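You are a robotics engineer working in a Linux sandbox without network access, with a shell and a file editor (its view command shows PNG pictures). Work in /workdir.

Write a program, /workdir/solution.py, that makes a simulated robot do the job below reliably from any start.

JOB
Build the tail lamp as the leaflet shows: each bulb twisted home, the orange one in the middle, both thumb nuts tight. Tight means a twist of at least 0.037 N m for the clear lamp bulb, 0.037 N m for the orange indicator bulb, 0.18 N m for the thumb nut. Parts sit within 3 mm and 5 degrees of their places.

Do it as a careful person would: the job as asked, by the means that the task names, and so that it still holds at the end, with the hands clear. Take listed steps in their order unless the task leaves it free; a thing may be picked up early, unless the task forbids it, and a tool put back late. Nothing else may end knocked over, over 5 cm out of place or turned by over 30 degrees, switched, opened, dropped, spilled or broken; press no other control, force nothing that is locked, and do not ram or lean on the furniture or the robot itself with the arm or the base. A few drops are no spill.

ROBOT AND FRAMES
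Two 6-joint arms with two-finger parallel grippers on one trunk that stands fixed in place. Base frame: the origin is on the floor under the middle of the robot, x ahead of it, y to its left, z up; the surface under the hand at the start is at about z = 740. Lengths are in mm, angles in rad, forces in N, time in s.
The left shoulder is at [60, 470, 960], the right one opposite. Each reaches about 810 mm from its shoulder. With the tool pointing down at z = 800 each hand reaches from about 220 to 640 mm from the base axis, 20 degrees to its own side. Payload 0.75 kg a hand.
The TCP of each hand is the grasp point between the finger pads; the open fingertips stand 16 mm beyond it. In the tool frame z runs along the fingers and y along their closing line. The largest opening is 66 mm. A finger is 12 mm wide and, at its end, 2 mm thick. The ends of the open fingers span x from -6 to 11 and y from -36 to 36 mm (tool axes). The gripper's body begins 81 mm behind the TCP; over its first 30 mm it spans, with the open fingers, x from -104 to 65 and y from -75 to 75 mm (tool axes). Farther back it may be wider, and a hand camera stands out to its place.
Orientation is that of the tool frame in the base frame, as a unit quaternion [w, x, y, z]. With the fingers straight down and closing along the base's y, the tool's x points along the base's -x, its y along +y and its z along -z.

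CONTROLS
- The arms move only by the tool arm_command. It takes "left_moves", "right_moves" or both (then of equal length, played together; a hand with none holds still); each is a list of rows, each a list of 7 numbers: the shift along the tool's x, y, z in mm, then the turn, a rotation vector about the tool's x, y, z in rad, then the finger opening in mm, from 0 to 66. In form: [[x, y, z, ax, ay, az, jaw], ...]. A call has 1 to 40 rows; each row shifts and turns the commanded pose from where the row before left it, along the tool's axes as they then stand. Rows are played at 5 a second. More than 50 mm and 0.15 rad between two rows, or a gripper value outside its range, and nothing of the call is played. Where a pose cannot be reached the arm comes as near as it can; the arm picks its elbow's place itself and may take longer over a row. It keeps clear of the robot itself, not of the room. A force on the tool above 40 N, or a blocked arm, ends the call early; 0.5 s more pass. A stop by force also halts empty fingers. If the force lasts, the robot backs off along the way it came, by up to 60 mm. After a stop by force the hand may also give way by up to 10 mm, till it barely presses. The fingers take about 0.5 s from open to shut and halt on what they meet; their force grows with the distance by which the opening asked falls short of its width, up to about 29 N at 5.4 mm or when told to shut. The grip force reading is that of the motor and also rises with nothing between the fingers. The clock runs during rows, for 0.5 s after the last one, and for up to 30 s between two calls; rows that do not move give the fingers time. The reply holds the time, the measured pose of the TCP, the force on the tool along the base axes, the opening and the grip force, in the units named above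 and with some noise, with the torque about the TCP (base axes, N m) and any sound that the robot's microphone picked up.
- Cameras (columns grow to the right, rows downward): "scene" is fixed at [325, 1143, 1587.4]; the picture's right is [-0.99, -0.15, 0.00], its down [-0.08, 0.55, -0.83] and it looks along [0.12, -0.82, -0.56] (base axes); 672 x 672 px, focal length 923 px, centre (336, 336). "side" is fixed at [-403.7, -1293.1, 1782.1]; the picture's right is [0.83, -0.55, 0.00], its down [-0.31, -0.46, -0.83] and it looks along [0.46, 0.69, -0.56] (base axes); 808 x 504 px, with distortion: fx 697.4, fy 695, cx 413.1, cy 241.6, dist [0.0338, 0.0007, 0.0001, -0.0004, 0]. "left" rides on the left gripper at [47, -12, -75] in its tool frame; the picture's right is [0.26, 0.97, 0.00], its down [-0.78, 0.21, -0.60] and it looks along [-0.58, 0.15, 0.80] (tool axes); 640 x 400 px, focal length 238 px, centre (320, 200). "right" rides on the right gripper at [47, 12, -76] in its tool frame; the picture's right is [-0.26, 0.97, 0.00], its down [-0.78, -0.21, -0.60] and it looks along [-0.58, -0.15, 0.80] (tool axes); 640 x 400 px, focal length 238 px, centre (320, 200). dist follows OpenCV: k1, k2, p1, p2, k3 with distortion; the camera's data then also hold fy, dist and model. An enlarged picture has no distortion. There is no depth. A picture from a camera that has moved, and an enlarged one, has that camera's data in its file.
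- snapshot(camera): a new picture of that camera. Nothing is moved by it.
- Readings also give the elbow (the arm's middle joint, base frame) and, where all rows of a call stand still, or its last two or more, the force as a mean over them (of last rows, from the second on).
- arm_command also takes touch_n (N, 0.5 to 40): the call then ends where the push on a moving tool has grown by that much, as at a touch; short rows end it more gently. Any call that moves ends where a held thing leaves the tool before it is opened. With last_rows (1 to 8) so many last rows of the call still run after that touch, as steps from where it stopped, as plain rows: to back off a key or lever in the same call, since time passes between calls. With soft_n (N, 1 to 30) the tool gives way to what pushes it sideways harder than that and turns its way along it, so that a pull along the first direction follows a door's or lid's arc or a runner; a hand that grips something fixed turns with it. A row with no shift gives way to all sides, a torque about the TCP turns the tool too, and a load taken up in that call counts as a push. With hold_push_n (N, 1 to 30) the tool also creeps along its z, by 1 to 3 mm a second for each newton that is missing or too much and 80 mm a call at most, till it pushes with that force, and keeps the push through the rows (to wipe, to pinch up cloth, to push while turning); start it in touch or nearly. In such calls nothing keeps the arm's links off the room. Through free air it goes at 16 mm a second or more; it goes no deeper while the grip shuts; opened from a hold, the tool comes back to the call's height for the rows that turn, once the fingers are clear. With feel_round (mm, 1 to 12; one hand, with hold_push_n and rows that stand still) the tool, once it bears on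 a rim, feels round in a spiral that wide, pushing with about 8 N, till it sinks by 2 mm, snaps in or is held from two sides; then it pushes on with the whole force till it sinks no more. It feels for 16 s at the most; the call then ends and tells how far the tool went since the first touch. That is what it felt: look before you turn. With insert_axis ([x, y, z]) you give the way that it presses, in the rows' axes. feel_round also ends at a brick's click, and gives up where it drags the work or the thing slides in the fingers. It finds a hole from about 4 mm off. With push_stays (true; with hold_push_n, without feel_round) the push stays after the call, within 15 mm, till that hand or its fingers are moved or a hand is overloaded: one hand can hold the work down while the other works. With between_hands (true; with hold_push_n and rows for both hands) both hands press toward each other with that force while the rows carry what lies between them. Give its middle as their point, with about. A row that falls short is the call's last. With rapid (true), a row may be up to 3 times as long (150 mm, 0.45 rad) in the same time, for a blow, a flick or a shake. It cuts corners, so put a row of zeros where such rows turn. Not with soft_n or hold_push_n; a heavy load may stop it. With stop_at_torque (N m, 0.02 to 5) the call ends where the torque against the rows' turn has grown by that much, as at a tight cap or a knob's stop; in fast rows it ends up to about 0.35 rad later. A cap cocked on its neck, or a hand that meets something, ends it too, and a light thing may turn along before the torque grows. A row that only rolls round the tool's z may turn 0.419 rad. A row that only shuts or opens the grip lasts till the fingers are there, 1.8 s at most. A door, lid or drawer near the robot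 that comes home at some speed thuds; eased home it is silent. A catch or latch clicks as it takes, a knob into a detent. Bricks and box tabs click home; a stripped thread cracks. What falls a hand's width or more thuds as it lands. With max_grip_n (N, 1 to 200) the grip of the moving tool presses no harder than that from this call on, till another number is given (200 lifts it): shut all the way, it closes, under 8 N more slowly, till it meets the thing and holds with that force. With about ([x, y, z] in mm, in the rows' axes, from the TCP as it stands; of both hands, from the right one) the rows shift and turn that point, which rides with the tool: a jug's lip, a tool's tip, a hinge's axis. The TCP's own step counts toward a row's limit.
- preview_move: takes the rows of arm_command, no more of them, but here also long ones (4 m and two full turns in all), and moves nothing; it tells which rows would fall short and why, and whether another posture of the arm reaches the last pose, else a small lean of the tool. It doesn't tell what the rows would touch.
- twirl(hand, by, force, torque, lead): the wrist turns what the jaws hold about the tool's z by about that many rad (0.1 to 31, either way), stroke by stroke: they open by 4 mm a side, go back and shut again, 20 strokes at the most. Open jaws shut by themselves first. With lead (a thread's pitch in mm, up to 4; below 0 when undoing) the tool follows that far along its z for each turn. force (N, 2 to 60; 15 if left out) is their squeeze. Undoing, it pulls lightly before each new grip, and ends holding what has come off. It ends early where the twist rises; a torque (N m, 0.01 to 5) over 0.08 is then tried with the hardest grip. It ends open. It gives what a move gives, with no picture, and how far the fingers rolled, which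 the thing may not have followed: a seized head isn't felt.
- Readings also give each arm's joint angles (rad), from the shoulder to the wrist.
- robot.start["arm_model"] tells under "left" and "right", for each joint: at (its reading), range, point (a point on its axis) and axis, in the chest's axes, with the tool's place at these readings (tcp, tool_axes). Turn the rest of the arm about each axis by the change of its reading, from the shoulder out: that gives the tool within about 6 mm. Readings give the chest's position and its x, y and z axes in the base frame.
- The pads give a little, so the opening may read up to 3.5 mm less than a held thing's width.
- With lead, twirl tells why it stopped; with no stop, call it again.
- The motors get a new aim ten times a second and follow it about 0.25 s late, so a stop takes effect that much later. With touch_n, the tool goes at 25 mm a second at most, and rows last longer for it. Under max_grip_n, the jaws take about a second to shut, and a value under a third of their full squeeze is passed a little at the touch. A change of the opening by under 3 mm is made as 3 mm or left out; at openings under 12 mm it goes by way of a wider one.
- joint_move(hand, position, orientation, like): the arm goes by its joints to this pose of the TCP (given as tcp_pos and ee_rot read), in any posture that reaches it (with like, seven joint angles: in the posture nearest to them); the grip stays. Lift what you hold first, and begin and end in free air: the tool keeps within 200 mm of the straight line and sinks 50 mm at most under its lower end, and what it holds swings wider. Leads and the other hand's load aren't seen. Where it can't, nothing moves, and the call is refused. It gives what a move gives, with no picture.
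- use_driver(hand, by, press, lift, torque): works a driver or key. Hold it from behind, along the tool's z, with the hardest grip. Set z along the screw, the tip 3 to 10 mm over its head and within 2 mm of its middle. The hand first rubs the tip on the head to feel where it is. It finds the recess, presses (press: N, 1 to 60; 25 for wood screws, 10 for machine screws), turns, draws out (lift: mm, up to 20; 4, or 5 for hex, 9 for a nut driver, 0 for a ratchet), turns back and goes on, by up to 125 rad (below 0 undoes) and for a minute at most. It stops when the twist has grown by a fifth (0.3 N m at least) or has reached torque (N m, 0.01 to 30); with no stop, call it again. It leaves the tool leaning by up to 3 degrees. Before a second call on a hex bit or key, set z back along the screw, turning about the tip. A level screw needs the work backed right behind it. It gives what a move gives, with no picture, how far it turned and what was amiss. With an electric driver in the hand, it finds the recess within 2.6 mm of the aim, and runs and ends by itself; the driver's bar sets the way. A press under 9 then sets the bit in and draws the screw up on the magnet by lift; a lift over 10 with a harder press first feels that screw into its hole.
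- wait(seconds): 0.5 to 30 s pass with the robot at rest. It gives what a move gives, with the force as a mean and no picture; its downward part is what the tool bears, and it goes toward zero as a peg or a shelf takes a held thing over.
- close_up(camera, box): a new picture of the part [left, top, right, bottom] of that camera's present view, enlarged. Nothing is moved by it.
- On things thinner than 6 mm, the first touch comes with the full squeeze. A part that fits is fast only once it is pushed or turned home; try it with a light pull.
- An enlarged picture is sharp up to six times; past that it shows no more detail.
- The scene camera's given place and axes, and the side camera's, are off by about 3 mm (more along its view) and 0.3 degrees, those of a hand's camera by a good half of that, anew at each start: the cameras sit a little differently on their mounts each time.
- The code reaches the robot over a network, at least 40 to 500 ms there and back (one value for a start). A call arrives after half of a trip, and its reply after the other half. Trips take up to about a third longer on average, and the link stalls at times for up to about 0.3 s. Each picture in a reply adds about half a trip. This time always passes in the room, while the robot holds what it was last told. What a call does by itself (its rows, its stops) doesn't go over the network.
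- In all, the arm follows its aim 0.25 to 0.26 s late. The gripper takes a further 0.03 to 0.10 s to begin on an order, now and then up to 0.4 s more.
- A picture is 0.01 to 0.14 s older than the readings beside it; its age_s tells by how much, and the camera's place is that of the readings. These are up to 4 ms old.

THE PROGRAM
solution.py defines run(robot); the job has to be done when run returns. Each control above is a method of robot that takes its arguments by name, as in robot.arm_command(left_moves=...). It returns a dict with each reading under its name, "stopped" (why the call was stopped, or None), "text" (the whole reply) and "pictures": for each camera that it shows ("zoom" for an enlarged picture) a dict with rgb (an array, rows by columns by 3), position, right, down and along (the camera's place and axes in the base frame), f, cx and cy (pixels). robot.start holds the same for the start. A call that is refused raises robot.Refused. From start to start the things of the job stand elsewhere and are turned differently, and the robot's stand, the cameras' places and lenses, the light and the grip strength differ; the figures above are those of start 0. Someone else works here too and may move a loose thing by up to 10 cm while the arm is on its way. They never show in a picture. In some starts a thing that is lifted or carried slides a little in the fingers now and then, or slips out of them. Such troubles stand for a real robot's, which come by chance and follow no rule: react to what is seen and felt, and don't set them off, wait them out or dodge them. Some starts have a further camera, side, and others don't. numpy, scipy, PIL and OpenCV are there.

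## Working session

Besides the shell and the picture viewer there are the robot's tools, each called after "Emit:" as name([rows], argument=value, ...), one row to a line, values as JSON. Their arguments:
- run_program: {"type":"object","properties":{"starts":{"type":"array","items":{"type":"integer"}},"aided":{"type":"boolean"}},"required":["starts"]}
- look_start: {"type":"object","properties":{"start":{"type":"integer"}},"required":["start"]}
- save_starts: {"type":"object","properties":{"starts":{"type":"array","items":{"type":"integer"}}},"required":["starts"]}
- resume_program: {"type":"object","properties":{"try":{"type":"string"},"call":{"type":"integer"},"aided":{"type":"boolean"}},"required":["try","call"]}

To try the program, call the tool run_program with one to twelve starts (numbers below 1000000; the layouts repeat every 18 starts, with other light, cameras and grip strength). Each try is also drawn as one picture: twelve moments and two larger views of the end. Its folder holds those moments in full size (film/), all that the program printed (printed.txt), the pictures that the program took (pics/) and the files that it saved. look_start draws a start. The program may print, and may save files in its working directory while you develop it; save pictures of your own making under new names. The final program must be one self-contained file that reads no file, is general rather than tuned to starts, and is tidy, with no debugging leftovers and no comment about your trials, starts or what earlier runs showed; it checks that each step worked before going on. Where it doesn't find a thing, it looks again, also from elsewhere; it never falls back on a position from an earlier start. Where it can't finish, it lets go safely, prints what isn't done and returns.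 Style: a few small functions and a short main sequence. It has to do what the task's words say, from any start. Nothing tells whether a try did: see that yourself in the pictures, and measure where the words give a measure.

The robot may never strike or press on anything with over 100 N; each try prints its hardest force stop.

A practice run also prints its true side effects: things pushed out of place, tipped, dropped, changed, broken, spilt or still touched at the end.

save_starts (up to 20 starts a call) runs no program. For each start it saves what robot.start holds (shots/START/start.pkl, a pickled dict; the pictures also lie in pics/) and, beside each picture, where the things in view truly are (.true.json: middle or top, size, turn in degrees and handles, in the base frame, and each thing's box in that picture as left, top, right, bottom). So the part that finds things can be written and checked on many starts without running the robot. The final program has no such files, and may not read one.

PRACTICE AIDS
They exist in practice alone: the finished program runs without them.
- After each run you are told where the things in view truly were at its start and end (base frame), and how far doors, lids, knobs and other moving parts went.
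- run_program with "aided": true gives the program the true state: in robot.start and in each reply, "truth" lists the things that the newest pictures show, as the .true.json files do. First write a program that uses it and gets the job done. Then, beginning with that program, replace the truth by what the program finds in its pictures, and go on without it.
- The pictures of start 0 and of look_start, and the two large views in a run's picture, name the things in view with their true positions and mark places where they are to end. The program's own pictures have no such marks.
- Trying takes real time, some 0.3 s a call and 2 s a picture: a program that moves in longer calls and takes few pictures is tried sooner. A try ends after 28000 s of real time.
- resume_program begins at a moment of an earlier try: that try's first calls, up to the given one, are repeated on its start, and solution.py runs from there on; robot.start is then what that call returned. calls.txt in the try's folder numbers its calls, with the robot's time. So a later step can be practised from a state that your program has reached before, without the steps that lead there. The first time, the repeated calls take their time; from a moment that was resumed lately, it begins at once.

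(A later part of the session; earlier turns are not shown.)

```bash
cd /workdir && cat src/a_geom.py src/b_*.py
```

```text
"""Builds the tail lamp: bulbs, lenses, bezel and thumb nuts, in the leaflet's order.

Poses are 4 x 4 matrices in the base frame; lengths are in mm and angles in rad.
"""
import functools
import itertools

import cv2
import numpy as np
from scipy import fft
from scipy.spatial.transform import Rotation

TABLE = 740.0
X, Y, Z = np.eye(3)
DOWN = np.diag([-1.0, 1.0, -1.0, 1.0])
DEG = np.pi / 180


class Trouble(Exception):
    """A step did not work out; the message says what was seen or felt."""


# ---------------------------------------------------------------- geometry

def unit(v):
    return v / np.maximum(np.linalg.norm(v, axis=-1, keepdims=True), 1e-12)


def pose(rotation, position):
    T = np.eye(4)
    T[:3, :3], T[:3, 3] = rotation, position
    return T


def shift(x, y, z):
    return pose(np.eye(3), (x, y, z))


def turn(vector):
    return pose(cv2.Rodrigues(np.asarray(vector, float))[0], 0)


def twist(step):
    """The pose that a shift and a rotation vector, six numbers, stand for."""
    return shift(*step[:3]) @ turn(step[3:])


def untwist(T):
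    return np.r_[T[:3, 3], Rotation.from_matrix(T[:3, :3]).as_rotvec()]


def inverse(T):
    return pose(T[:3, :3].T, -T[:3, :3].T @ T[:3, 3])


def apply(T, points):
    return np.asarray(points, float) @ T[:3, :3].T + T[:3, 3]


def spread(poses, points):
    """The points, placed at each of many poses."""
    return points @ np.swapaxes(poses[..., :3, :3], -1, -2) + poses[..., None, :3, 3]


def flat(x, y, yaw, height=0.0):
    """The pose of a thing that stands level, at a height above the table."""
    return shift(x, y, TABLE + height) @ turn(Z * yaw)


def yaws(count):
    return np.array([turn(Z * 2 * np.pi * k / count) for k in range(count)])


def about(point, rotation):
    return shift(*point) @ rotation @ shift(*-np.asarray(point))


def yaw_of(T):
    return np.arctan2(T[1, 0], T[0, 0])


def tilt_of(T):
    return np.arccos(np.clip(T[..., 2, 2], -1, 1))


def angle_between(a, b):
    return np.arctan2(np.linalg.norm(np.cross(a, b)), np.dot(a, b))


def swing(a, b):
    """The shortest turn that takes the direction a to the direction b."""
    return turn(unit(np.cross(a, b)) * angle_between(a, b))


def gap(A, B):
    """Level distance between two poses."""
    return np.linalg.norm(A[:2, 3] - B[:2, 3])


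# ---------------------------------------------------------------- the parts' shapes

PITCH = 67.8
DECK = 20.0
POCKET_FLOOR = 15.0
STUD_X = 135.0
STUD_TOP = 45.5
BEZEL_TOP = 8.0
LENS_TOP = 44.0
NUT_TOP = 16.0
GLASS_RADIUS = 13.2
BULB_FOOT = 35.0
BULB_LEAN = 80 * DEG


def square(half, x=0.0):
    return np.array([[x - half, -half], [x + half, -half], [x + half, half], [x - half, half]])


def circle(radius, x=0.0, sides=36):
    t = np.arange(sides) * 2 * np.pi / sides
    return np.c_[np.cos(t), np.sin(t)] * radius / np.cos(np.pi / sides) + [x, 0]


def mirrored(quarter):
    q = np.array(quarter, float)
    return np.r_[q, q[::-1] * [-1, 1], -q, q[::-1] * [1, -1]]


def lattice(low, high, step):
    """Points on the surface of a box."""
    lines = [np.linspace(a, b, int(np.ceil((b - a) / step)) + 1) for a, b in zip(low, high)]
    points = np.array(list(itertools.product(*lines)))
    return points[np.any((points == low) | (points == high), axis=1)]


def rim(polygon, z, facing=0, step=4.0):
    """Edge samples along a level polygon: point, tangent and the normals of the two faces.

    With facing +1 or -1 it is a wall's upper or lower edge, which counts only where it is
    part of the outline; with 0 it is a line that shows from everywhere.
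    """
    samples = []
    for a, b in zip(polygon, np.roll(polygon, -1, axis=0)):
        along = unit(np.r_[b - a, 0])
        wall = np.cross(along, Z)
        count = max(1, int(np.linalg.norm(b - a) / step))
        for t in (np.arange(count) + 0.5) / count:
            samples.append([[*(a + t * (b - a)), z], along, wall, facing * Z if facing else -wall / 2])
    return np.array(samples)


def marking(polygon, z, facing, step=4.0):
    """Edge samples along a line on a level face, which show from the side that it faces."""
    return rim(polygon, z, facing, step) * [[1], [1], [0], [1]]


def walls(polygon, low, high):
    return np.r_[rim(polygon, high, 1), rim(polygon, low, -1)]


def stacked(section, profile):
    """The corners of a convex solid whose section has, at each height, the given size."""
    return np.array([[x, y, z] for z, size in profile for x, y in section(size)])


def silhouette(solids, eye, step):
    """Points along the outline of some convex solids as the eye sees them, and their outward normals."""
    depth = np.linalg.norm(eye)
    axes = swing(Z, -eye / depth + 1e-6)[:3, :3]
    hulls, points, normals = [], [], []
    for solid in solids:
        local = (solid - eye) @ axes
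        seen = local[:, :2] * depth / local[:, 2:]
        order = cv2.convexHull(seen.astype(np.float32), returnPoints=False)[:, 0]
        hulls.append(np.c_[solid, seen][np.r_[order, order[0]]])
    for hull in hulls:
        length = np.r_[0, np.cumsum(np.linalg.norm(np.diff(hull[:, 3:], axis=0), axis=1))]
        behind, ahead = (np.stack([np.interp(np.arange(0, length[-1] - step, step) + d, length, c) for c in hull.T], 1)
                         for d in (0, step / 2))
        point, shows = (behind + ahead) / 2, np.ones(len(ahead), bool)
        for other in (other[:, 3:] for other in hulls if other is not hull):
            inward = np.diff(other, axis=0) @ [[0, 1], [-1, 0]]
            shows &= np.any(point[:, 3:] @ inward.T < np.sum(other[1:] * inward, 1), axis=1)
        points.append(point[shows, :3])
        normals.append(unit(np.cross((ahead - behind)[shows, :3], points[-1] - eye)))
    return points, normals


class Shape:
    """The edges by which a part is seen: fixed lines, and the outline of convex solids."""

    def __init__(self, lines=(), solids=(), step=1.5, dark=False):
        self.lines = np.concatenate([np.empty((0, 4, 3)), *lines])
        self.solids, self.step, self.dark = solids, step, dark

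    def outline(self, eye):
        """The edge points that show from the eye, and their outward normals."""
        point, along, face_a, face_b = self.lines.transpose(1, 0, 2)
        ray = eye - point
        shows = (np.sum(face_a * ray, 1) > 0) != (np.sum(face_b * ray, 1) > 0)
        normal = unit(np.cross(along, ray))
        normal *= np.sign(np.sum(normal * (face_a + face_b), 1))[:, None]
        points, normals = silhouette(self.solids, eye, self.step)
        return np.concatenate([point[shows], *points]), np.concatenate([normal[shows], *normals])


HOUSING_PLAN = mirrored([[151, 21.1], [102, 38.1]])
BEZEL_PLAN = mirrored([[151, 21.1], [126.3, 21.1], [101.7, 38.1]])
POCKETS = [square(32.3, k * PITCH)[::-1] for k in (-1, 0, 1)]
WINDOWS = [square(29.4, k * PITCH)[::-1] for k in (-1, 0, 1)]
EYELETS = [circle(4.7, k * STUD_X, 12)[::-1] for k in (-1, 1)]
RINGS = [edge + 5.05 * k for k in range(4) for edge in (3.1, 6.2)]
GLASS = [(GLASS_RADIUS * np.sin(a), GLASS_RADIUS * np.cos(a)) for a in np.arange(-20, 91, 10) * DEG]
STEM = np.array([apply(T, [[1, 0, z], Z, X + Y / 5, X - Y / 5]) for T in yaws(16) for z in np.arange(-14, -2, 1.5)])

HOUSING = Shape([walls(HOUSING_PLAN, 0, DECK), *(walls(p, POCKET_FLOOR, DECK) for p in POCKETS)], dark=True)
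BEZEL = Shape([np.r_[rim(p, BEZEL_TOP), rim(p, 0, -1)] for p in [BEZEL_PLAN, *WINDOWS, *EYELETS]])
BLOCK = Shape([rim(mirrored([[80, 24]]), 17), *(rim(circle(8.75, k * 55, 12), 17) for k in (-1, 0, 1))])
NUT = Shape([marking(circle(r, sides=18), z, facing) for r, z, facing in ((4.2, NUT_TOP, 1), (4.6, 0, -1), (8.5, 0, -1))],
            [stacked(circle, [(5, 13.7), (NUT_TOP, 13.7)]), stacked(circle, [(0, 8.5), (6, 8.5)])])
STUD = Shape([rim(circle(2.5, sides=12), STUD_TOP)], [stacked(circle, [(30, 4), (44, 4), (STUD_TOP, 2.5)])], 1)
LAMP = Shape([rim(HOUSING_PLAN, 0, -1), rim(BEZEL_PLAN, 30, 1)], dark=True)
LENS = Shape([marking(square(25.6), LENS_TOP, 1, 3), marking(square(26.6), 0, -1, 3),
              *(marking(circle(r, sides=int(1.5 * r) + 4), 44.4, 1, 9) for r in RINGS)],
             [stacked(square, [(0, 31.6), (4.5, 31.6)]), stacked(square, [(0, 28.6), (41, 27.8), (LENS_TOP, 25.6)])], 2)
BULB = Shape([STEM, rim(circle(7.5, sides=16), -16)],
             [stacked(circle, [(-BULB_FOOT, 5.5), (-33, 7.6), (-12, 7.6)]), stacked(circle, [(-14.5, 7.6), *GLASS])])

PAD = shift(2, 0, 8)
LYING = shift(0, 0, GLASS_RADIUS) @ turn(Y * BULB_LEAN)


def grips(places, leans=(-52, -44, -36, -27, -18, -9, 0, 9, 18, 27, 35, 41)):
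    """Tool poses with the pads at each place, closing along its y and leaning about it."""
    return np.array([place @ turn(Y * lean * DEG) @ DOWN @ inverse(PAD) for place in places for lean in leans])


def grips_all_round(height, upturned):
    """Grips from above and from the sides at one height of a part, and from below at another."""
    return grips([shift(0, 0, upturned if k == 2 else height) @ turn(Y * k * np.pi / 2) for k in range(4)])


def tilted(shape, *tilts):
    """Poses in which a shape touches the table, tilted by so many degrees."""
    turns = [turn(Y * tilt * DEG) for tilt in tilts]
    return [shift(0, 0, -apply(T, np.concatenate(shape.solids))[:, 2].min()) @ T for T in turns]


class Kind:
    """What a sort of part looks like, how much room it takes and how it can be held.

    Its clearest edges lie at the height `level`, it looks the same from `folds` sides, and a
    match that scores over `sure` is taken to be it. It can be put down in any of its `rests`, of
    which the first is the usual one. A fall may turn it about its own axes by up to `tumble`.
    """

    def __init__(self, shape, boxes, level, folds, sure, holds=DOWN, width=0.0, squeeze=200,
                 rests=(np.eye(4),), tumble=(0, 0, 0)):
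        self.shape, self.level, self.folds, self.sure = shape, level, folds, sure
        self.holds, self.width, self.squeeze = inverse(rests[0]) @ holds, width, squeeze
        self.rests, self.tumble = rests, np.array(tumble)
        self.boxes = [lattice(low, high, 25) for low, high in boxes]
        self.points = np.concatenate(self.boxes)
        self.middle, self.size = self.points.mean(0), np.ptp(self.points, axis=0)
        self.radius = np.linalg.norm(apply(rests[0], self.points)[:, :2], axis=1).max()
        self.zoom = np.clip(60 / self.radius, 1, 2)
        self.sides = yaws(folds) if folds > 1 else yaws(32)[[0, 1, -1, 2, -2]]
        count = max(int(1.4 * self.radius), 80)
        self.postures = yaws(count)[:count // folds + 1] @ rests[0]


HOUSING_BOXES = [((-115, -38, 0), (115, 38, DECK)), ((-168, -28, 0), (151, 28, DECK)),
                 *(((x - 4, -4, 0), (x + 4, 4, STUD_TOP)) for x in (-STUD_X, STUD_X))]
CROSS_BARS = [S @ turn(Z * np.pi / 2) @ shift(0, PITCH / 2, 11.5) @ F for S in yaws(2) for F in yaws(2)]
ASKEW = [side @ turn(Z * skew * DEG) for side in yaws(2) for skew in (-60, -42, -21, 21, 42, 60)]

HOUSINGS = Kind(HOUSING, HOUSING_BOXES, 18, 2, 0.35)
LAMPS = Kind(LAMP, HOUSING_BOXES, 30, 2, 0.2)
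BLOCKS = Kind(BLOCK, [((-80, -24, 0), (80, 24, 17))], 17, 2, 0.4)
BEZELS = Kind(BEZEL, [((-115, -38, 0), (115, 38, BEZEL_TOP)), ((-151, -21, 0), (151, 21, BEZEL_TOP))], 6, 2, 0.3,
              grips(CROSS_BARS), 8.8, tumble=(1.7, 0.35, 0))
LENSES = Kind(LENS, [((-32, -32, 0), (32, 32, 5)), ((-28, -28, 0), (28, 28, LENS_TOP))], 42, 4, 0.17,
              grips_all_round(28, 16), 56.5, 20, tilted(LENS, 0, 30, 105), (3, 3, 0))
NUTS = Kind(NUT, [((-13, -13, 0), (13, 13, NUT_TOP))], NUT_TOP, 24, 0.5,
            grips_all_round(12, 4), 27.5, 20, tilted(NUT, 0, 25, 97), (0, 4.5, 0))
NUTS.postures = np.r_[NUTS.postures, yaws(32) @ NUTS.rests[-1]]
BULBS = Kind(BULB, [((-13, -13, -13), (13, 13, 13)), ((-8, -8, -BULB_FOOT), (8, 8, 0))], 11, 1, 0.17,
             shift(0, 0, GLASS_RADIUS + 1) @ np.r_[grips(yaws(2)), grips(ASKEW, (-12, 12))], 26.0, 15,
             [LYING], (0, 2.5, 0))


class Part:
    """A part, where it was last seen, and its home in the housing's frame, whose x points away from the plug."""

    def __init__(self, name, kind, colour=None, home=None):
        self.name = f"{colour} {name}" if colour else name
        self.kind, self.colour, self.home = kind, colour, home
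        self.pose, self.seated, self.turned = None, False, 0.0


def kit():
    """The parts, those that are easiest to tell from the others first."""
    places = (-PITCH, 0, PITCH)
    return [Part("housing", HOUSINGS), Part("bezel", BEZELS, home=shift(0, 0, 22)), Part("bulb block", BLOCKS),
            *(Part("nut", NUTS, home=shift(x, 0, 30.5)) for x in (-STUD_X, STUD_X)),
            *(Part("lens", LENSES, colour, shift(x, 0, 16)) for x, colour in zip(places, ("red", "orange", "clear"))),
            *(Part("bulb", BULBS, colour, shift(x, 0, 40)) for x, colour in zip(places, ("clear", "orange", "clear")))]
```

```bash
cd /workdir && cat src/c_vision.py src/d_arm.py
```

```text
# ---------------------------------------------------------------- pictures

LEVEL = (3, 3, 0.3, 0.003, 0.003, 0.1)
LOOSE = (20, 20, 20, 0.1, 0.1, 0.1)
FREE = (10, 10, 10, 0.3, 0.3, 0.3)


def sample(image, uv):
    uv = (uv if uv.ndim == 3 else uv[:, None]).astype(np.float32)
    if not uv.size:
        return np.zeros(uv.shape[:2] + image.shape[2:], np.float32)
    return cv2.remap(image, uv[..., 0], uv[..., 1], cv2.INTER_LINEAR, borderMode=cv2.BORDER_CONSTANT)


def stated_camera(picture):
    axes = np.stack([picture["right"], picture["down"], picture["along"]], 1)
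    return pose(Rotation.from_matrix(axes).as_matrix(), picture["position"])


class View:
    """A picture with the pose of its camera and a mask of the pixels that can be used."""

    def __init__(self, picture, camera):
        self.camera, self.rgb, self.f = camera, picture["rgb"], picture["f"]
        self.centre = np.array([picture["cx"], picture["cy"]]) - 0.5
        self.free = np.zeros(self.rgb.shape[:2], np.uint8)
        self.free[3:-3, 3:-3] = 1

    @property
    @functools.lru_cache(maxsize=4)
    def image(self):
        """The smoothed picture, in units of its own grain."""
        image = cv2.GaussianBlur(self.rgb.astype(np.float32), (0, 0), 1.0)
        steps = np.diff(image[::4], axis=1)[image[::4, 1:, 1] > 60]
        return image / (0.15 + float(np.median(np.sqrt(np.mean(steps ** 2, -1)))) if len(steps) else 1.0)

    def project(self, points):
        local = apply(inverse(self.camera), points)
        return local[..., :2] / np.maximum(local[..., 2:], 1.0) * self.f + self.centre

    def hide(self, points, margin=3):
        """Masks the picture of a convex thing."""
        hull = cv2.convexHull(np.clip(self.project(points), -2e4, 2e4).astype(np.int32))
        cv2.fillConvexPoly(self.free, hull, 0)
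        cv2.polylines(self.free, [hull], True, 0, 2 * margin + 1)

    def colours(self, points):
        """The colours of those of the points that are in view."""
        uv = self.project(points)
        return sample(self.rgb, uv)[sample(self.free, uv) > 0].astype(float)

    def laid_flat(self, origin, shape):
        """The picture laid on to a level grid of 1 mm cells, and a weight for how squarely it shows each cell."""
        to_camera = (inverse(self.camera) @ shift(*origin))[:3, [1, 0, 3]]
        to_picture = np.c_[np.eye(3, 2) * self.f, [*self.centre, 1]] @ to_camera
        image, free = (cv2.warpPerspective(layer, to_picture, shape[::-1], flags=cv2.INTER_LINEAR | cv2.WARP_INVERSE_MAP)
                       for layer in (self.image, self.free))
        i, j = np.indices(shape, np.float32, sparse=True)
        x, y, z = map(float, self.camera[:3, 3] - origin)
        ahead = to_camera[2, 0] * j + to_camera[2, 2] > -to_camera[2, 1] * i
        return image, ahead * cv2.erode(free, None) * (z ** 2 / ((i - x) ** 2 + (j - y) ** 2 + z ** 2)) ** 2


def sharp_rise(view, dark, uv, across, soft):
    """How steeply the picture changes at some places, beyond what shading that is `soft` pixels wide explains."""
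    def slope(width):
        half = (across * width / 2)[:, None]
        step = sample(view.image, uv + half) - sample(view.image, uv - half)
        return (step.mean(2) if dark else np.sqrt(np.mean(step ** 2, 2))) / width
    return slope(1) - np.maximum(slope(soft[:, None]), 0)


def seek_edges(view, shape, T, reach):
    """Looks for an edge within reach (mm) of each point of the shape's outline at the pose T.

    Gives the edges' offsets in pixels, the change of these with a twist of T, the range
    that was searched in pixels, and how clear each edge is, from 0 to 1.
    """
    to_camera = inverse(view.camera) @ T
    point, normal = shape.outline(inverse(to_camera)[:3, 3])
    local = apply(to_camera, point)
    depth = np.maximum(local[:, 2], 1.0)
    across = unit((normal @ to_camera[:3, :3].T)[:, :2])
    span = np.maximum(reach * view.f / depth, 1.5)
    offsets = np.linspace(-1, 1, 41) * span[:, None]
    uv = view.project(apply(T, point))[:, None] + offsets[..., None] * across[:, None]
    seen = (sample(view.free, uv).min(1) > 0) & (depth > 20)
    rise = sharp_rise(view, shape.dark, uv, across, np.maximum(5 * view.f / depth, 10))
    before, at, after = rise[:, :-2], rise[:, 1:-1], rise[:, 2:]
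    merit = np.sqrt(np.maximum(at, 0)) * (at >= before) * (at > after) * (1 - 0.5 * np.linspace(-1, 1, 39) ** 2)
    best = np.arange(len(point)), merit.argmax(1)
    bend = np.minimum((before - 2 * at + after)[best], -1e-6)
    offset = offsets[:, 1:-1][best] + np.clip((before - after)[best] / bend / 2, -1, 1) * span / 20
    clear = np.clip((at[best] - 1.5) / 2.5, 0, 1) * (merit[best] > 0)
    pull = np.c_[across, -np.sum(across * local[:, :2], 1) / depth] * (view.f / depth)[:, None] @ to_camera[:3, :3]
    return offset[seen], np.c_[pull, np.cross(point, pull)][seen], span[seen], clear[seen]


class Fit:
    """A shape's pose, moved from a guess on to the edges in some views.

    slack holds how far the guess may be off, along and about each axis of the frame.
    """

    def __init__(self, shape, views, guess, slack=LEVEL, reach=4, frame=np.eye(4)):
        axes = np.kron(np.eye(2), (inverse(frame) @ guess)[:3, :3])
        self.pose, prior = guess, axes.T @ np.diag(np.array(slack, float) ** -2) @ axes
        for reach in [r for r in (8, 6, 4, 3, 2, 1.2, 0.8) if r <= reach]:
            found = [seek_edges(view, shape, self.pose, reach) for view in views]
            offset, change, span, clear = map(np.concatenate, zip(*found))
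            strayed, step = untwist(inverse(guess) @ self.pose), np.zeros(6)
            for width in (1, 0.6, 0.35, 0.25):
                miss = (offset - change @ step) / span
                weight = clear / (1 + (miss / width) ** 2) ** 2 * (2 / span) ** 2
                self.information = change.T @ (change * weight[:, None])
                step = np.linalg.solve(self.information + prior, change.T @ (weight * offset) - prior @ strayed)
            self.pose = self.pose @ twist(step)
        self.count, self.support = len(miss), np.sum(clear * (np.abs(miss) < 0.5))
        self.quality = self.support / (self.count + 5)


def best_fit(shape, views, guesses, *options):
    """The fit from the first guess, unless that from another is clearly better."""
    fits = [Fit(shape, views, T, *options) for T in guesses]
    return max(fits, key=lambda fit: fit.quality + 0.05 * (fit is fits[0]))


def edges_in(image):
    """The sharp edges in a picture, as complex numbers whose angle is twice the edge's and whose size is below 1."""
    total, power = 0, 27
    for layer in cv2.split(image):
        slope = (cv2.Sobel(layer, -1, 0, 1) + 1j * cv2.Sobel(layer, -1, 1, 0)) / 4
        shading = np.hypot(cv2.blur(slope.real, (7, 7)), cv2.blur(slope.imag, (7, 7)))
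        edge = (slope * np.maximum(1 - shading / (np.abs(slope) + 1e-6), 0)) ** 2
        total, power = total + edge, power + np.abs(edge)
    return total / power


def correlate(spectrum, cells, normals):
    """How well an outline agrees with some edges, given by their spectrum, when it is shifted to each cell."""
    template = np.zeros_like(spectrum)
    np.add.at(template, tuple((np.round(cells).astype(int) % spectrum.shape).T), (unit(normals) @ (1, 1j)) ** 2)
    return fft.ifft2(spectrum * np.conj(fft.fft2(template))).real


class Plan:
    """The edges in some views, laid on to a level grid of 1 mm cells at a height above the table."""

    def __init__(self, views, low, high, height):
        self.low = np.array(low, float)
        shape = [fft.next_fast_len(int(n)) for n in np.subtract(high, low)]
        total, seen = np.zeros(shape, np.complex64), np.zeros(shape, np.float32)
        for view in views:
            image, weight = view.laid_flat((*low, TABLE + height), shape)
            left, top, width, length = cv2.boundingRect(np.uint8(weight > 0.02 * weight.max()))
            if width:
                shown = np.s_[top:top + length, left:left + width]
                total[shown] += weight[shown] * edges_in(image[shown])
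                seen[shown] += weight[shown]
        self.edges = total / (seen + 1e-3)

    def search(self, shape, postures, count):
        """The best matches of a shape that lies in one of some postures, as (score, pose)."""
        spectrum, matches = fft.fft2(self.edges), []
        best, which = np.zeros(spectrum.shape, np.float32), np.zeros(spectrum.shape, np.int16)
        for k, T in enumerate(postures):
            point, normal = shape.outline(apply(inverse(T), Z * 1e5))
            score = correlate(spectrum, apply(T, point)[:, :2], normal @ T[:2, :3].T) / len(point)
            which[score > best] = k
            best = np.maximum(best, score)
        for _ in range(count):
            i, j = np.unravel_index(best.argmax(), best.shape)
            matches.append((float(best[i, j]), flat(*(self.low + (i, j)), 0) @ postures[which[i, j]]))
            cv2.circle(best, (int(j), int(i)), 15, -1, -1)
        return matches


def nearest_views(views, point, count=3):
    def remoteness(view):
        return np.linalg.norm((view.camera[:3, 3] - point) * (1, 1, 0.5)) + 1e4 * (not len(view.colours([point])))
    return sorted(views, key=remoteness)[:count]


def candidates(kind, views, low, high, count, slack=LEVEL, reach=4):
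    """Places within a box on the table where a kind of part may lie, as (score, fit), the likeliest first."""
    matches = Plan(views, low, high, kind.level).search(kind.shape, kind.postures, count)
    fits = [Fit(kind.shape, nearest_views(views, T[:3, 3]), T, slack, reach) for _, T in matches]
    return sorted(((score * fit.quality, fit) for (score, _), fit in zip(matches, fits)), key=lambda found: -found[0])


def track(kind, views, T, slack=LEVEL):
    """A fit of a long part that lies about as it did at T."""
    near = Plan(views, T[:2, 3] - 240, T[:2, 3] + 240, kind.level)
    matches = near.search(kind.shape, [turn(Z * (yaw_of(T) + k * DEG)) for k in range(-10, 11, 2)], 3)
    return best_fit(kind.shape, views, [T] + [match for _, match in matches], slack, 8)


class Sketch:
    """The edges in a view at a quarter of its size, and the cells in which some places show."""

    def __init__(self, view, places):
        edges = edges_in(cv2.pyrDown(view.image)) * cv2.erode(view.free, None)[::2, ::2]
        self.view, self.spectrum = view, fft.fft2(cv2.pyrDown(edges.real) + 1j * cv2.pyrDown(edges.imag))
        self.cells = np.ravel_multi_index(np.round(view.project(places).T[::-1] / 4).astype(int), self.spectrum.shape, "clip")

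    def scores(self, kind, T):
        """How well a part, turned as at T, agrees with the edges when its middle is at each of the places."""
        to_camera = inverse(self.view.camera) @ T
        point, normal = kind.shape.outline(inverse(to_camera)[:3, 3])
        uv = self.view.project(apply(T, point)) - self.view.project(apply(T, kind.middle))
        return correlate(self.spectrum, uv[:, ::-1] / 4, normal @ to_camera[[1, 0], :3].T).take(self.cells) / len(uv) ** 0.5


def tumbled_fit(kind, views, guess, places, chance):
    """The best fit of a part that lies as guessed, or any way up with its middle at one of some places."""
    def placed(T):
        score = sum(sketch.scores(kind, T) for sketch in sketches)
        return score.max(), shift(*places[score.argmax()] - apply(T, kind.middle)) @ T

    def best(poses, count):
        return [T for _, T in sorted(map(placed, poses), key=lambda found: -found[0])[:count]]

    sketches, nudge = [Sketch(view, places) for view in views], 8 / np.sqrt(kind.size @ kind.size - kind.size ** 2)
    nudge[2] *= kind.tumble[0] > 0
    poses = [shift(*chance.choice(places)) @ turn(Z * chance.uniform(0, 2 * np.pi))
             @ turn(kind.tumble * chance.uniform(-X, 1) * chance.random()) for _ in range(1500)]
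    for count, tries in ((100, 3), (40, 6), (20, 8)):
        poses = [best([T, *(T @ about(kind.middle, turn(chance.normal(0, nudge))) for _ in range(tries))], 1)[0]
                 for T in best(poses, count)]
    return max((Fit(kind.shape, views, T, FREE) for T in [guess, *poses]), key=lambda fit: fit.support * fit.quality)


def colour_of(view, point):
    colours = view.colours(point + np.c_[circle(8, sides=12), np.zeros(12)])
    red, green, blue = np.median(colours, 0) if len(colours) else (0, 0, 0)
    if red - blue < 0.3 * red:
        return "clear"
    return "red" if green - blue < 0.25 * (red - blue) else "orange" if red else "unseen"


# ---------------------------------------------------------------- the arms

UPPER_ARM, FOREARM, HAND = 305.85, 300.0, 199.8
OPEN = 66.0

# From the shoulder to the TCP: the part of a twist that each link moves along, its nominal
# length, the joint that turns it, and how far the real arm may differ.
LINKS = [(0, 0, None, 8), (1, 0, None, 8), (2, 0, None, 5), (3, 0, None, .005), (4, 0, None, .005),
         (5, 0, 0, .03), (0, 0, None, 1.5), (4, 0, 1, .01), (2, UPPER_ARM, None, 1.5),
         (3, 0, None, .002), (5, 0, None, .002), (4, 0, 2, .01), (2, FOREARM, None, 1.5),
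         (1, 0, None, 1), (5, 0, 3, .07), (0, 0, None, .5), (4, 0, 4, .05), (1, 0, None, .5),
         (3, 0, None, .002), (5, 0, 5, .07), (2, HAND, None, .2)]
DOUBT = np.r_[[link[3] for link in LINKS], 1.5, 1.5, 2.5, .003, .003, .003]
JOINT_LINKS = [i for i, link in enumerate(LINKS) if link[2] is not None]
JOINT_LOW = np.array([-2.6, -1.5, 0.22, -2.0, 0.25, -2.9])
JOINT_HIGH = np.array([2.6, 1.39, 2.8, 2.0, 2.1, 2.9])
FRICTION_LAG = np.array([.006, .014, .007, .0025, .002, .007])
FEELING = np.r_[np.zeros((4, 2)), circle(1.3, sides=7)]


def chain(shoulder, joints, errors):
    """The TCP's pose, and the pose of each link on the way to it."""
    T, links = shift(*shoulder), []
    for (part, length, joint, _), error in zip(LINKS, errors):
        amount = length + error + (0 if joint is None else joints[joint])
        T = T @ (shift(*np.eye(3)[part] * amount) if part < 3 else turn(np.eye(3)[part - 3] * amount))
        links.append(T)
    return T, links


def link_twists(links, T):
    """How the pose T, in its own axes, moves with each link."""
    local = inverse(T) @ np.array(links)
    part = np.array([link[0] for link in LINKS])
    axis = local[np.arange(len(links)), :3, part % 3]
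    turning = (part >= 3)[:, None]
    return np.c_[np.where(turning, np.cross(local[:, :3, 3], axis), axis), axis * turning].T


def damped_solve(J, miss, weights, damping):
    J = J * np.array(weights)[:, None]
    return np.linalg.solve(J.T @ J + damping ** 2 * np.eye(J.shape[1]), J.T @ (miss * weights))


def nominal_joints(shoulder, T):
    """Joint angles for one pose or many, elbow up; a pose that is too far gives a straight elbow."""
    wrist = T[..., :3, 3] - HAND * T[..., :3, 2] - shoulder
    far = np.clip(np.linalg.norm(wrist, axis=-1), 20, UPPER_ARM + FOREARM - 0.01)
    upper = (np.arccos(unit(wrist)[..., 2])
             - np.arccos((UPPER_ARM ** 2 + far ** 2 - FOREARM ** 2) / (2 * UPPER_ARM * far)))
    elbow = np.arccos((far ** 2 - UPPER_ARM ** 2 - FOREARM ** 2) / (2 * UPPER_ARM * FOREARM))
    level, pitch = unit(wrist * (1, 1, 0)), (upper + elbow)[..., None]
    side, ahead = np.cross(Z, level), level * np.sin(pitch) + Z * np.cos(pitch)
    M = np.stack([np.cross(side, ahead), side, ahead], -2) @ T[..., :3, :3]
    return np.stack([np.arctan2(wrist[..., 1], wrist[..., 0]), upper, elbow, np.arctan2(M[..., 1, 2], M[..., 0, 2]),
                     np.arccos(np.clip(M[..., 2, 2], -1, 1)), np.arctan2(M[..., 2, 1], -M[..., 2, 0])], -1)


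def finger(jaw, side):
    """Points along the edges of one finger, in the tool frame."""
    sections = ((-4, 9, 16, 2), (-7, 12, 8, 5), (-11, 15, -2, 10), (-15, 18, -13, 15), (-19, 21, -25, 21),
                (-25, 27, -40, 27), (-29, 27, -55, 27))
    return np.array([[x, side * (jaw / 2 + y), z] for *xs, z, thick in sections for x in xs for y in (0, thick)])


GRIPPER_BODY = np.r_[lattice((-21, -76, -98), (21, 76, -70), 28), lattice((-119, -24, -135), (-85, 24, -92), 48),
                     lattice((-85, -24, -135), (-25, 24, -100), 48), lattice((42, -24, -92), (63, 24, -68), 24),
                     lattice((-28, -28, -215), (28, 28, -150), 65)]
JAW_ROOM = lattice((-16, -55, -54), (22, 55, -13), 42)


class Arm:
    """One arm. Its methods take and give true poses; `errors` links them to the readings."""

    def __init__(self, robot, side):
        self.robot, self.side = robot, side
        self.outward = 1 if side == "left" else -1
        self.shoulder = np.add(robot.start["chest position"], robot.start["arm_model"][side]["point"][1])
        self.errors = np.zeros(len(DOUBT))
        self.jaw, self.load, self.in_hand = OPEN, None, np.eye(4)
        self.lag = self.trail = np.zeros(6)
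        self.note(robot.start, halted=True)
        self.mount = inverse(self.reading) @ stated_camera(robot.start["pictures"][side])

    def note(self, reply, halted):
        """Takes in new readings, and keeps track of how far friction holds each joint back."""
        w, x, y, z = reply[self.side + "_ee_rot"]
        self.reading = pose(Rotation.from_quat([x, y, z, w]).as_matrix(), reply[self.side + "_tcp_pos"])
        self.width, self.reply = reply[self.side + "_width"], reply
        self.push, self.torque = reply[self.side + "_force"][2], reply[self.side + "_moment"][2]
        if self.load:
            self.load.pose = self.tcp @ self.in_hand
        if halted:
            self.aim = self.reading
        trail = nominal_joints(self.shoulder, self.aim) - nominal_joints(self.shoulder, self.reading)
        self.lag, self.trail = np.clip(self.lag + trail - self.trail, -FRICTION_LAG, FRICTION_LAG), trail

    @property
    def tcp(self):
        return chain(self.shoulder, nominal_joints(self.shoulder, self.reading), self.errors)[0]

    @property
    def eye(self):
        """The hand camera's true pose in the tool frame."""
        return self.mount @ twist(self.errors[-6:])

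    def as_read(self, T):
        """The reading at which the TCP is truly at T."""
        joints = self.joints(T)
        for _ in range(3):
            there, links = chain(self.shoulder, joints, self.errors)
            joints = joints + damped_solve(link_twists(links, there)[:, JOINT_LINKS], untwist(inverse(there) @ T),
                                           [1, 1, 1, 100, 100, 100], 12)
        return chain(self.shoulder, joints, 0 * self.errors)[0]

    def joints(self, poses):
        """Nearly the joint readings at true poses."""
        return nominal_joints(self.shoulder + self.errors[:3], poses) - self.errors[JOINT_LINKS]

    def strain(self, poses):
        """A cost that grows toward the joints' limits and is infinite beyond them."""
        joints = self.joints(poses)
        room = np.minimum(joints - JOINT_LOW, JOINT_HIGH - joints)
        return np.where(room > 0, 3 * np.exp(-np.abs(room) / 0.2), np.inf).sum(-1)

    def bulk(self, jaw=None, loaded=True):
        """Points on the gripper and on what it holds, in the tool frame."""
        jaw = max(self.jaw, self.width) if jaw is None else jaw
        load = [apply(self.in_hand, self.load.kind.points)] if self.load and loaded else []
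        return np.concatenate([finger(jaw, -1), finger(jaw, 1), GRIPPER_BODY, *load])

    def rows_to(self, aim, step):
        """Rows that take the commanded pose straight to a new one."""
        move, self.aim = untwist(inverse(self.aim) @ aim), aim
        count = int(max(np.linalg.norm(move[:3]) / step, np.linalg.norm(move[3:]) / 0.14)) + 1
        move /= count
        return [[*map(float, move[:3] @ turn(move[3:] * i)[:3, :3]), *map(float, move[3:]), float(self.jaw)]
                for i in range(count)]

    def unload(self):
        part, self.load, self.in_hand = self.load, None, np.eye(4)
        return part

    def miss(self, T):
        """The shift and turn that take the load, or else the TCP, to where it is with the tool at T."""
        now, wanted = self.tcp @ self.in_hand, T @ self.in_hand
        return np.r_[wanted[:3, 3] - now[:3, 3], untwist(wanted @ inverse(now))[3:]]

    def corrected_aim(self, miss, fine=1.0):
        """The commanded pose that makes up for a miss. Shifts under `fine` are left to the wrist, which sticks least."""
        now, links = chain(self.shoulder, nominal_joints(self.shoulder, self.reading), self.errors)
        J = link_twists(links, shift(*(now @ self.in_hand)[:3, 3]))[:, JOINT_LINKS]
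        step = damped_solve(J, miss, [1, 1, 1, 100, 100, 100], 20)
        step[:3] *= np.abs(step[:3]) * np.linalg.norm(J[:3, :3], axis=0) > fine
        step[3:] = damped_solve(J[:, 3:], miss - J[:, :3] @ step[:3], [1, 1, 0.2, 20, 20, 60], 5)
        way = np.clip(step / 0.003, -1, 1)
        take_up = np.maximum((0.7 * FRICTION_LAG * way - self.lag) * np.sign(way), 0) * way
        joints = nominal_joints(self.shoulder, self.aim) + 0.85 * step + take_up - 0.5 * self.lag * (step == 0)
        return chain(self.shoulder, joints, 0 * self.errors)[0]

    def look(self, at=None, zoom=1.0):
        """A view from the hand camera, enlarged round a point, with the fingers masked."""
        if zoom == 1:
            picture = self.robot.snapshot(camera=self.side)["pictures"][self.side]
        else:
            whole = View(self.robot.start["pictures"][self.side], self.tcp @ self.eye)
            picture = enlarged(self.robot, self.side, whole, at, zoom)
        self.reading = stated_camera(picture) @ inverse(self.mount)
        view = View(picture, self.tcp @ self.eye)
        for side in (-1, 1):
            view.hide(apply(self.tcp, finger(self.width, side)), int(4 * zoom))
        return view


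def enlarged(robot, camera, whole, at, zoom):
    size = np.array(whole.free.shape[::-1])
    half = size / zoom / 2
    middle = np.clip(whole.project(at), half, size - half)
    box = [int(round(v)) for v in (*(middle - half), *(middle + half))]
    return robot.close_up(camera=camera, box=box)["pictures"]["zoom"]


def drive(arm, aims, step=25.0, rest=2, **options):
    """Takes an arm through commanded poses; it is trouble if it is stopped or loses its load."""
    rows = [row for aim in aims for row in arm.rows_to(aim, step)] + [[0, 0, 0, 0, 0, 0, float(arm.jaw)]] * rest
    for first in range(0, len(rows), 40):
        reply = arm.robot.arm_command(**{arm.side + "_moves": rows[first:first + 40]}, **options)
        arm.note(reply, halted=reply["stopped"])
        if arm.load and (arm.width < arm.load.kind.width / 3 or "left the tool" in str(reply["stopped"])):
            raise Trouble(f"the {arm.unload().name} slipped out of the fingers")
        if reply["stopped"]:
            raise Trouble(reply["stopped"])


def set_jaw(arm, jaw, **options):
    arm.jaw = jaw
    drive(arm, [], **options)


def glide(arm, T):
    """Moves straight to a nearby pose, first taking up the slack that friction leaves in each joint."""
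    now, aim, goal = (nominal_joints(arm.shoulder, P) for P in (arm.reading, arm.aim, arm.as_read(T)))
    way = np.clip((goal - now) / 0.01, -1, 1)
    taut = aim + 0.8 * FRICTION_LAG * way - arm.lag * np.abs(way)
    drive(arm, [chain(arm.shoulder, joints, 0 * arm.errors)[0] for joints in (taut, taut + goal - now)], 10)


def rise(arm, height):
    glide(arm, shift(0, 0, height) @ arm.tcp)


def relax(arm):
    """Aims the joints where they are, so that the hand does not creep on."""
    drive(arm, [chain(arm.shoulder, nominal_joints(arm.shoulder, arm.aim) - arm.lag, 0 * arm.errors)[0]], rest=0)


def settle(arm, T, across=1.0, height=1.5):
    """Corrects what friction and sag leave, until the hand is this near the pose T."""
    for _ in range(20):
        miss = arm.miss(T)
        errors = [np.hypot(*miss[:2]) / across, miss[2] / height, np.hypot(*miss[3:5]) / 0.025, miss[5] * 60 / across]
        if np.abs(errors).max() < 1 or arm.push > 22:
            break
        drive(arm, [arm.corrected_aim(np.clip(miss, -6, 6))])
    if np.abs(errors).max() > 3:
        raise Trouble(f"the {arm.side} hand stays {np.linalg.norm(miss[:3]):.0f} mm off its aim")


def descend(arm, T, across=1.0):
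    """Lines the hand up over the pose T and takes it straight down there."""
    over = shift(0, 0, max(-arm.miss(T)[2], 0)) @ T
    glide(arm, over)
    settle(arm, over, 2, 9)
    glide(arm, shift(0, 0, 2) @ T)
    settle(arm, T, across)


def lower(arm, T):
    """Goes down toward the pose T in small steps, feeling about where it stalls. Tells how far above T it ends."""
    above, stalls = -arm.miss(T)[2], 0
    while above > 0.5 and stalls < (len(FEELING) if above > 2.5 else 4) and arm.push < 22:
        miss = arm.miss(shift(*FEELING[stalls], 0) @ T)
        drive(arm, [arm.corrected_aim(np.maximum(miss, [-9, -9, -3 if arm.push < 8 else -0.5, -1, -1, -1]))])
        now = -arm.miss(T)[2]
        above, stalls = min(now, above), stalls + 1 if now > above - 0.7 else 0
    return above


def shove(arm, T, ways):
    """Edges the hand by its wrist to the pose T or past it; along each of the ways it ends as far on as it has been."""
    for _ in range(10):
        drive(arm, [arm.corrected_aim(np.clip(arm.miss(T), -2, 2), fine=np.inf)])
        short = ways @ arm.miss(T)[:3]
        if short.max() < 0.4:
            break
        T = shift(*np.maximum(-short, 0) @ ways) @ T
```

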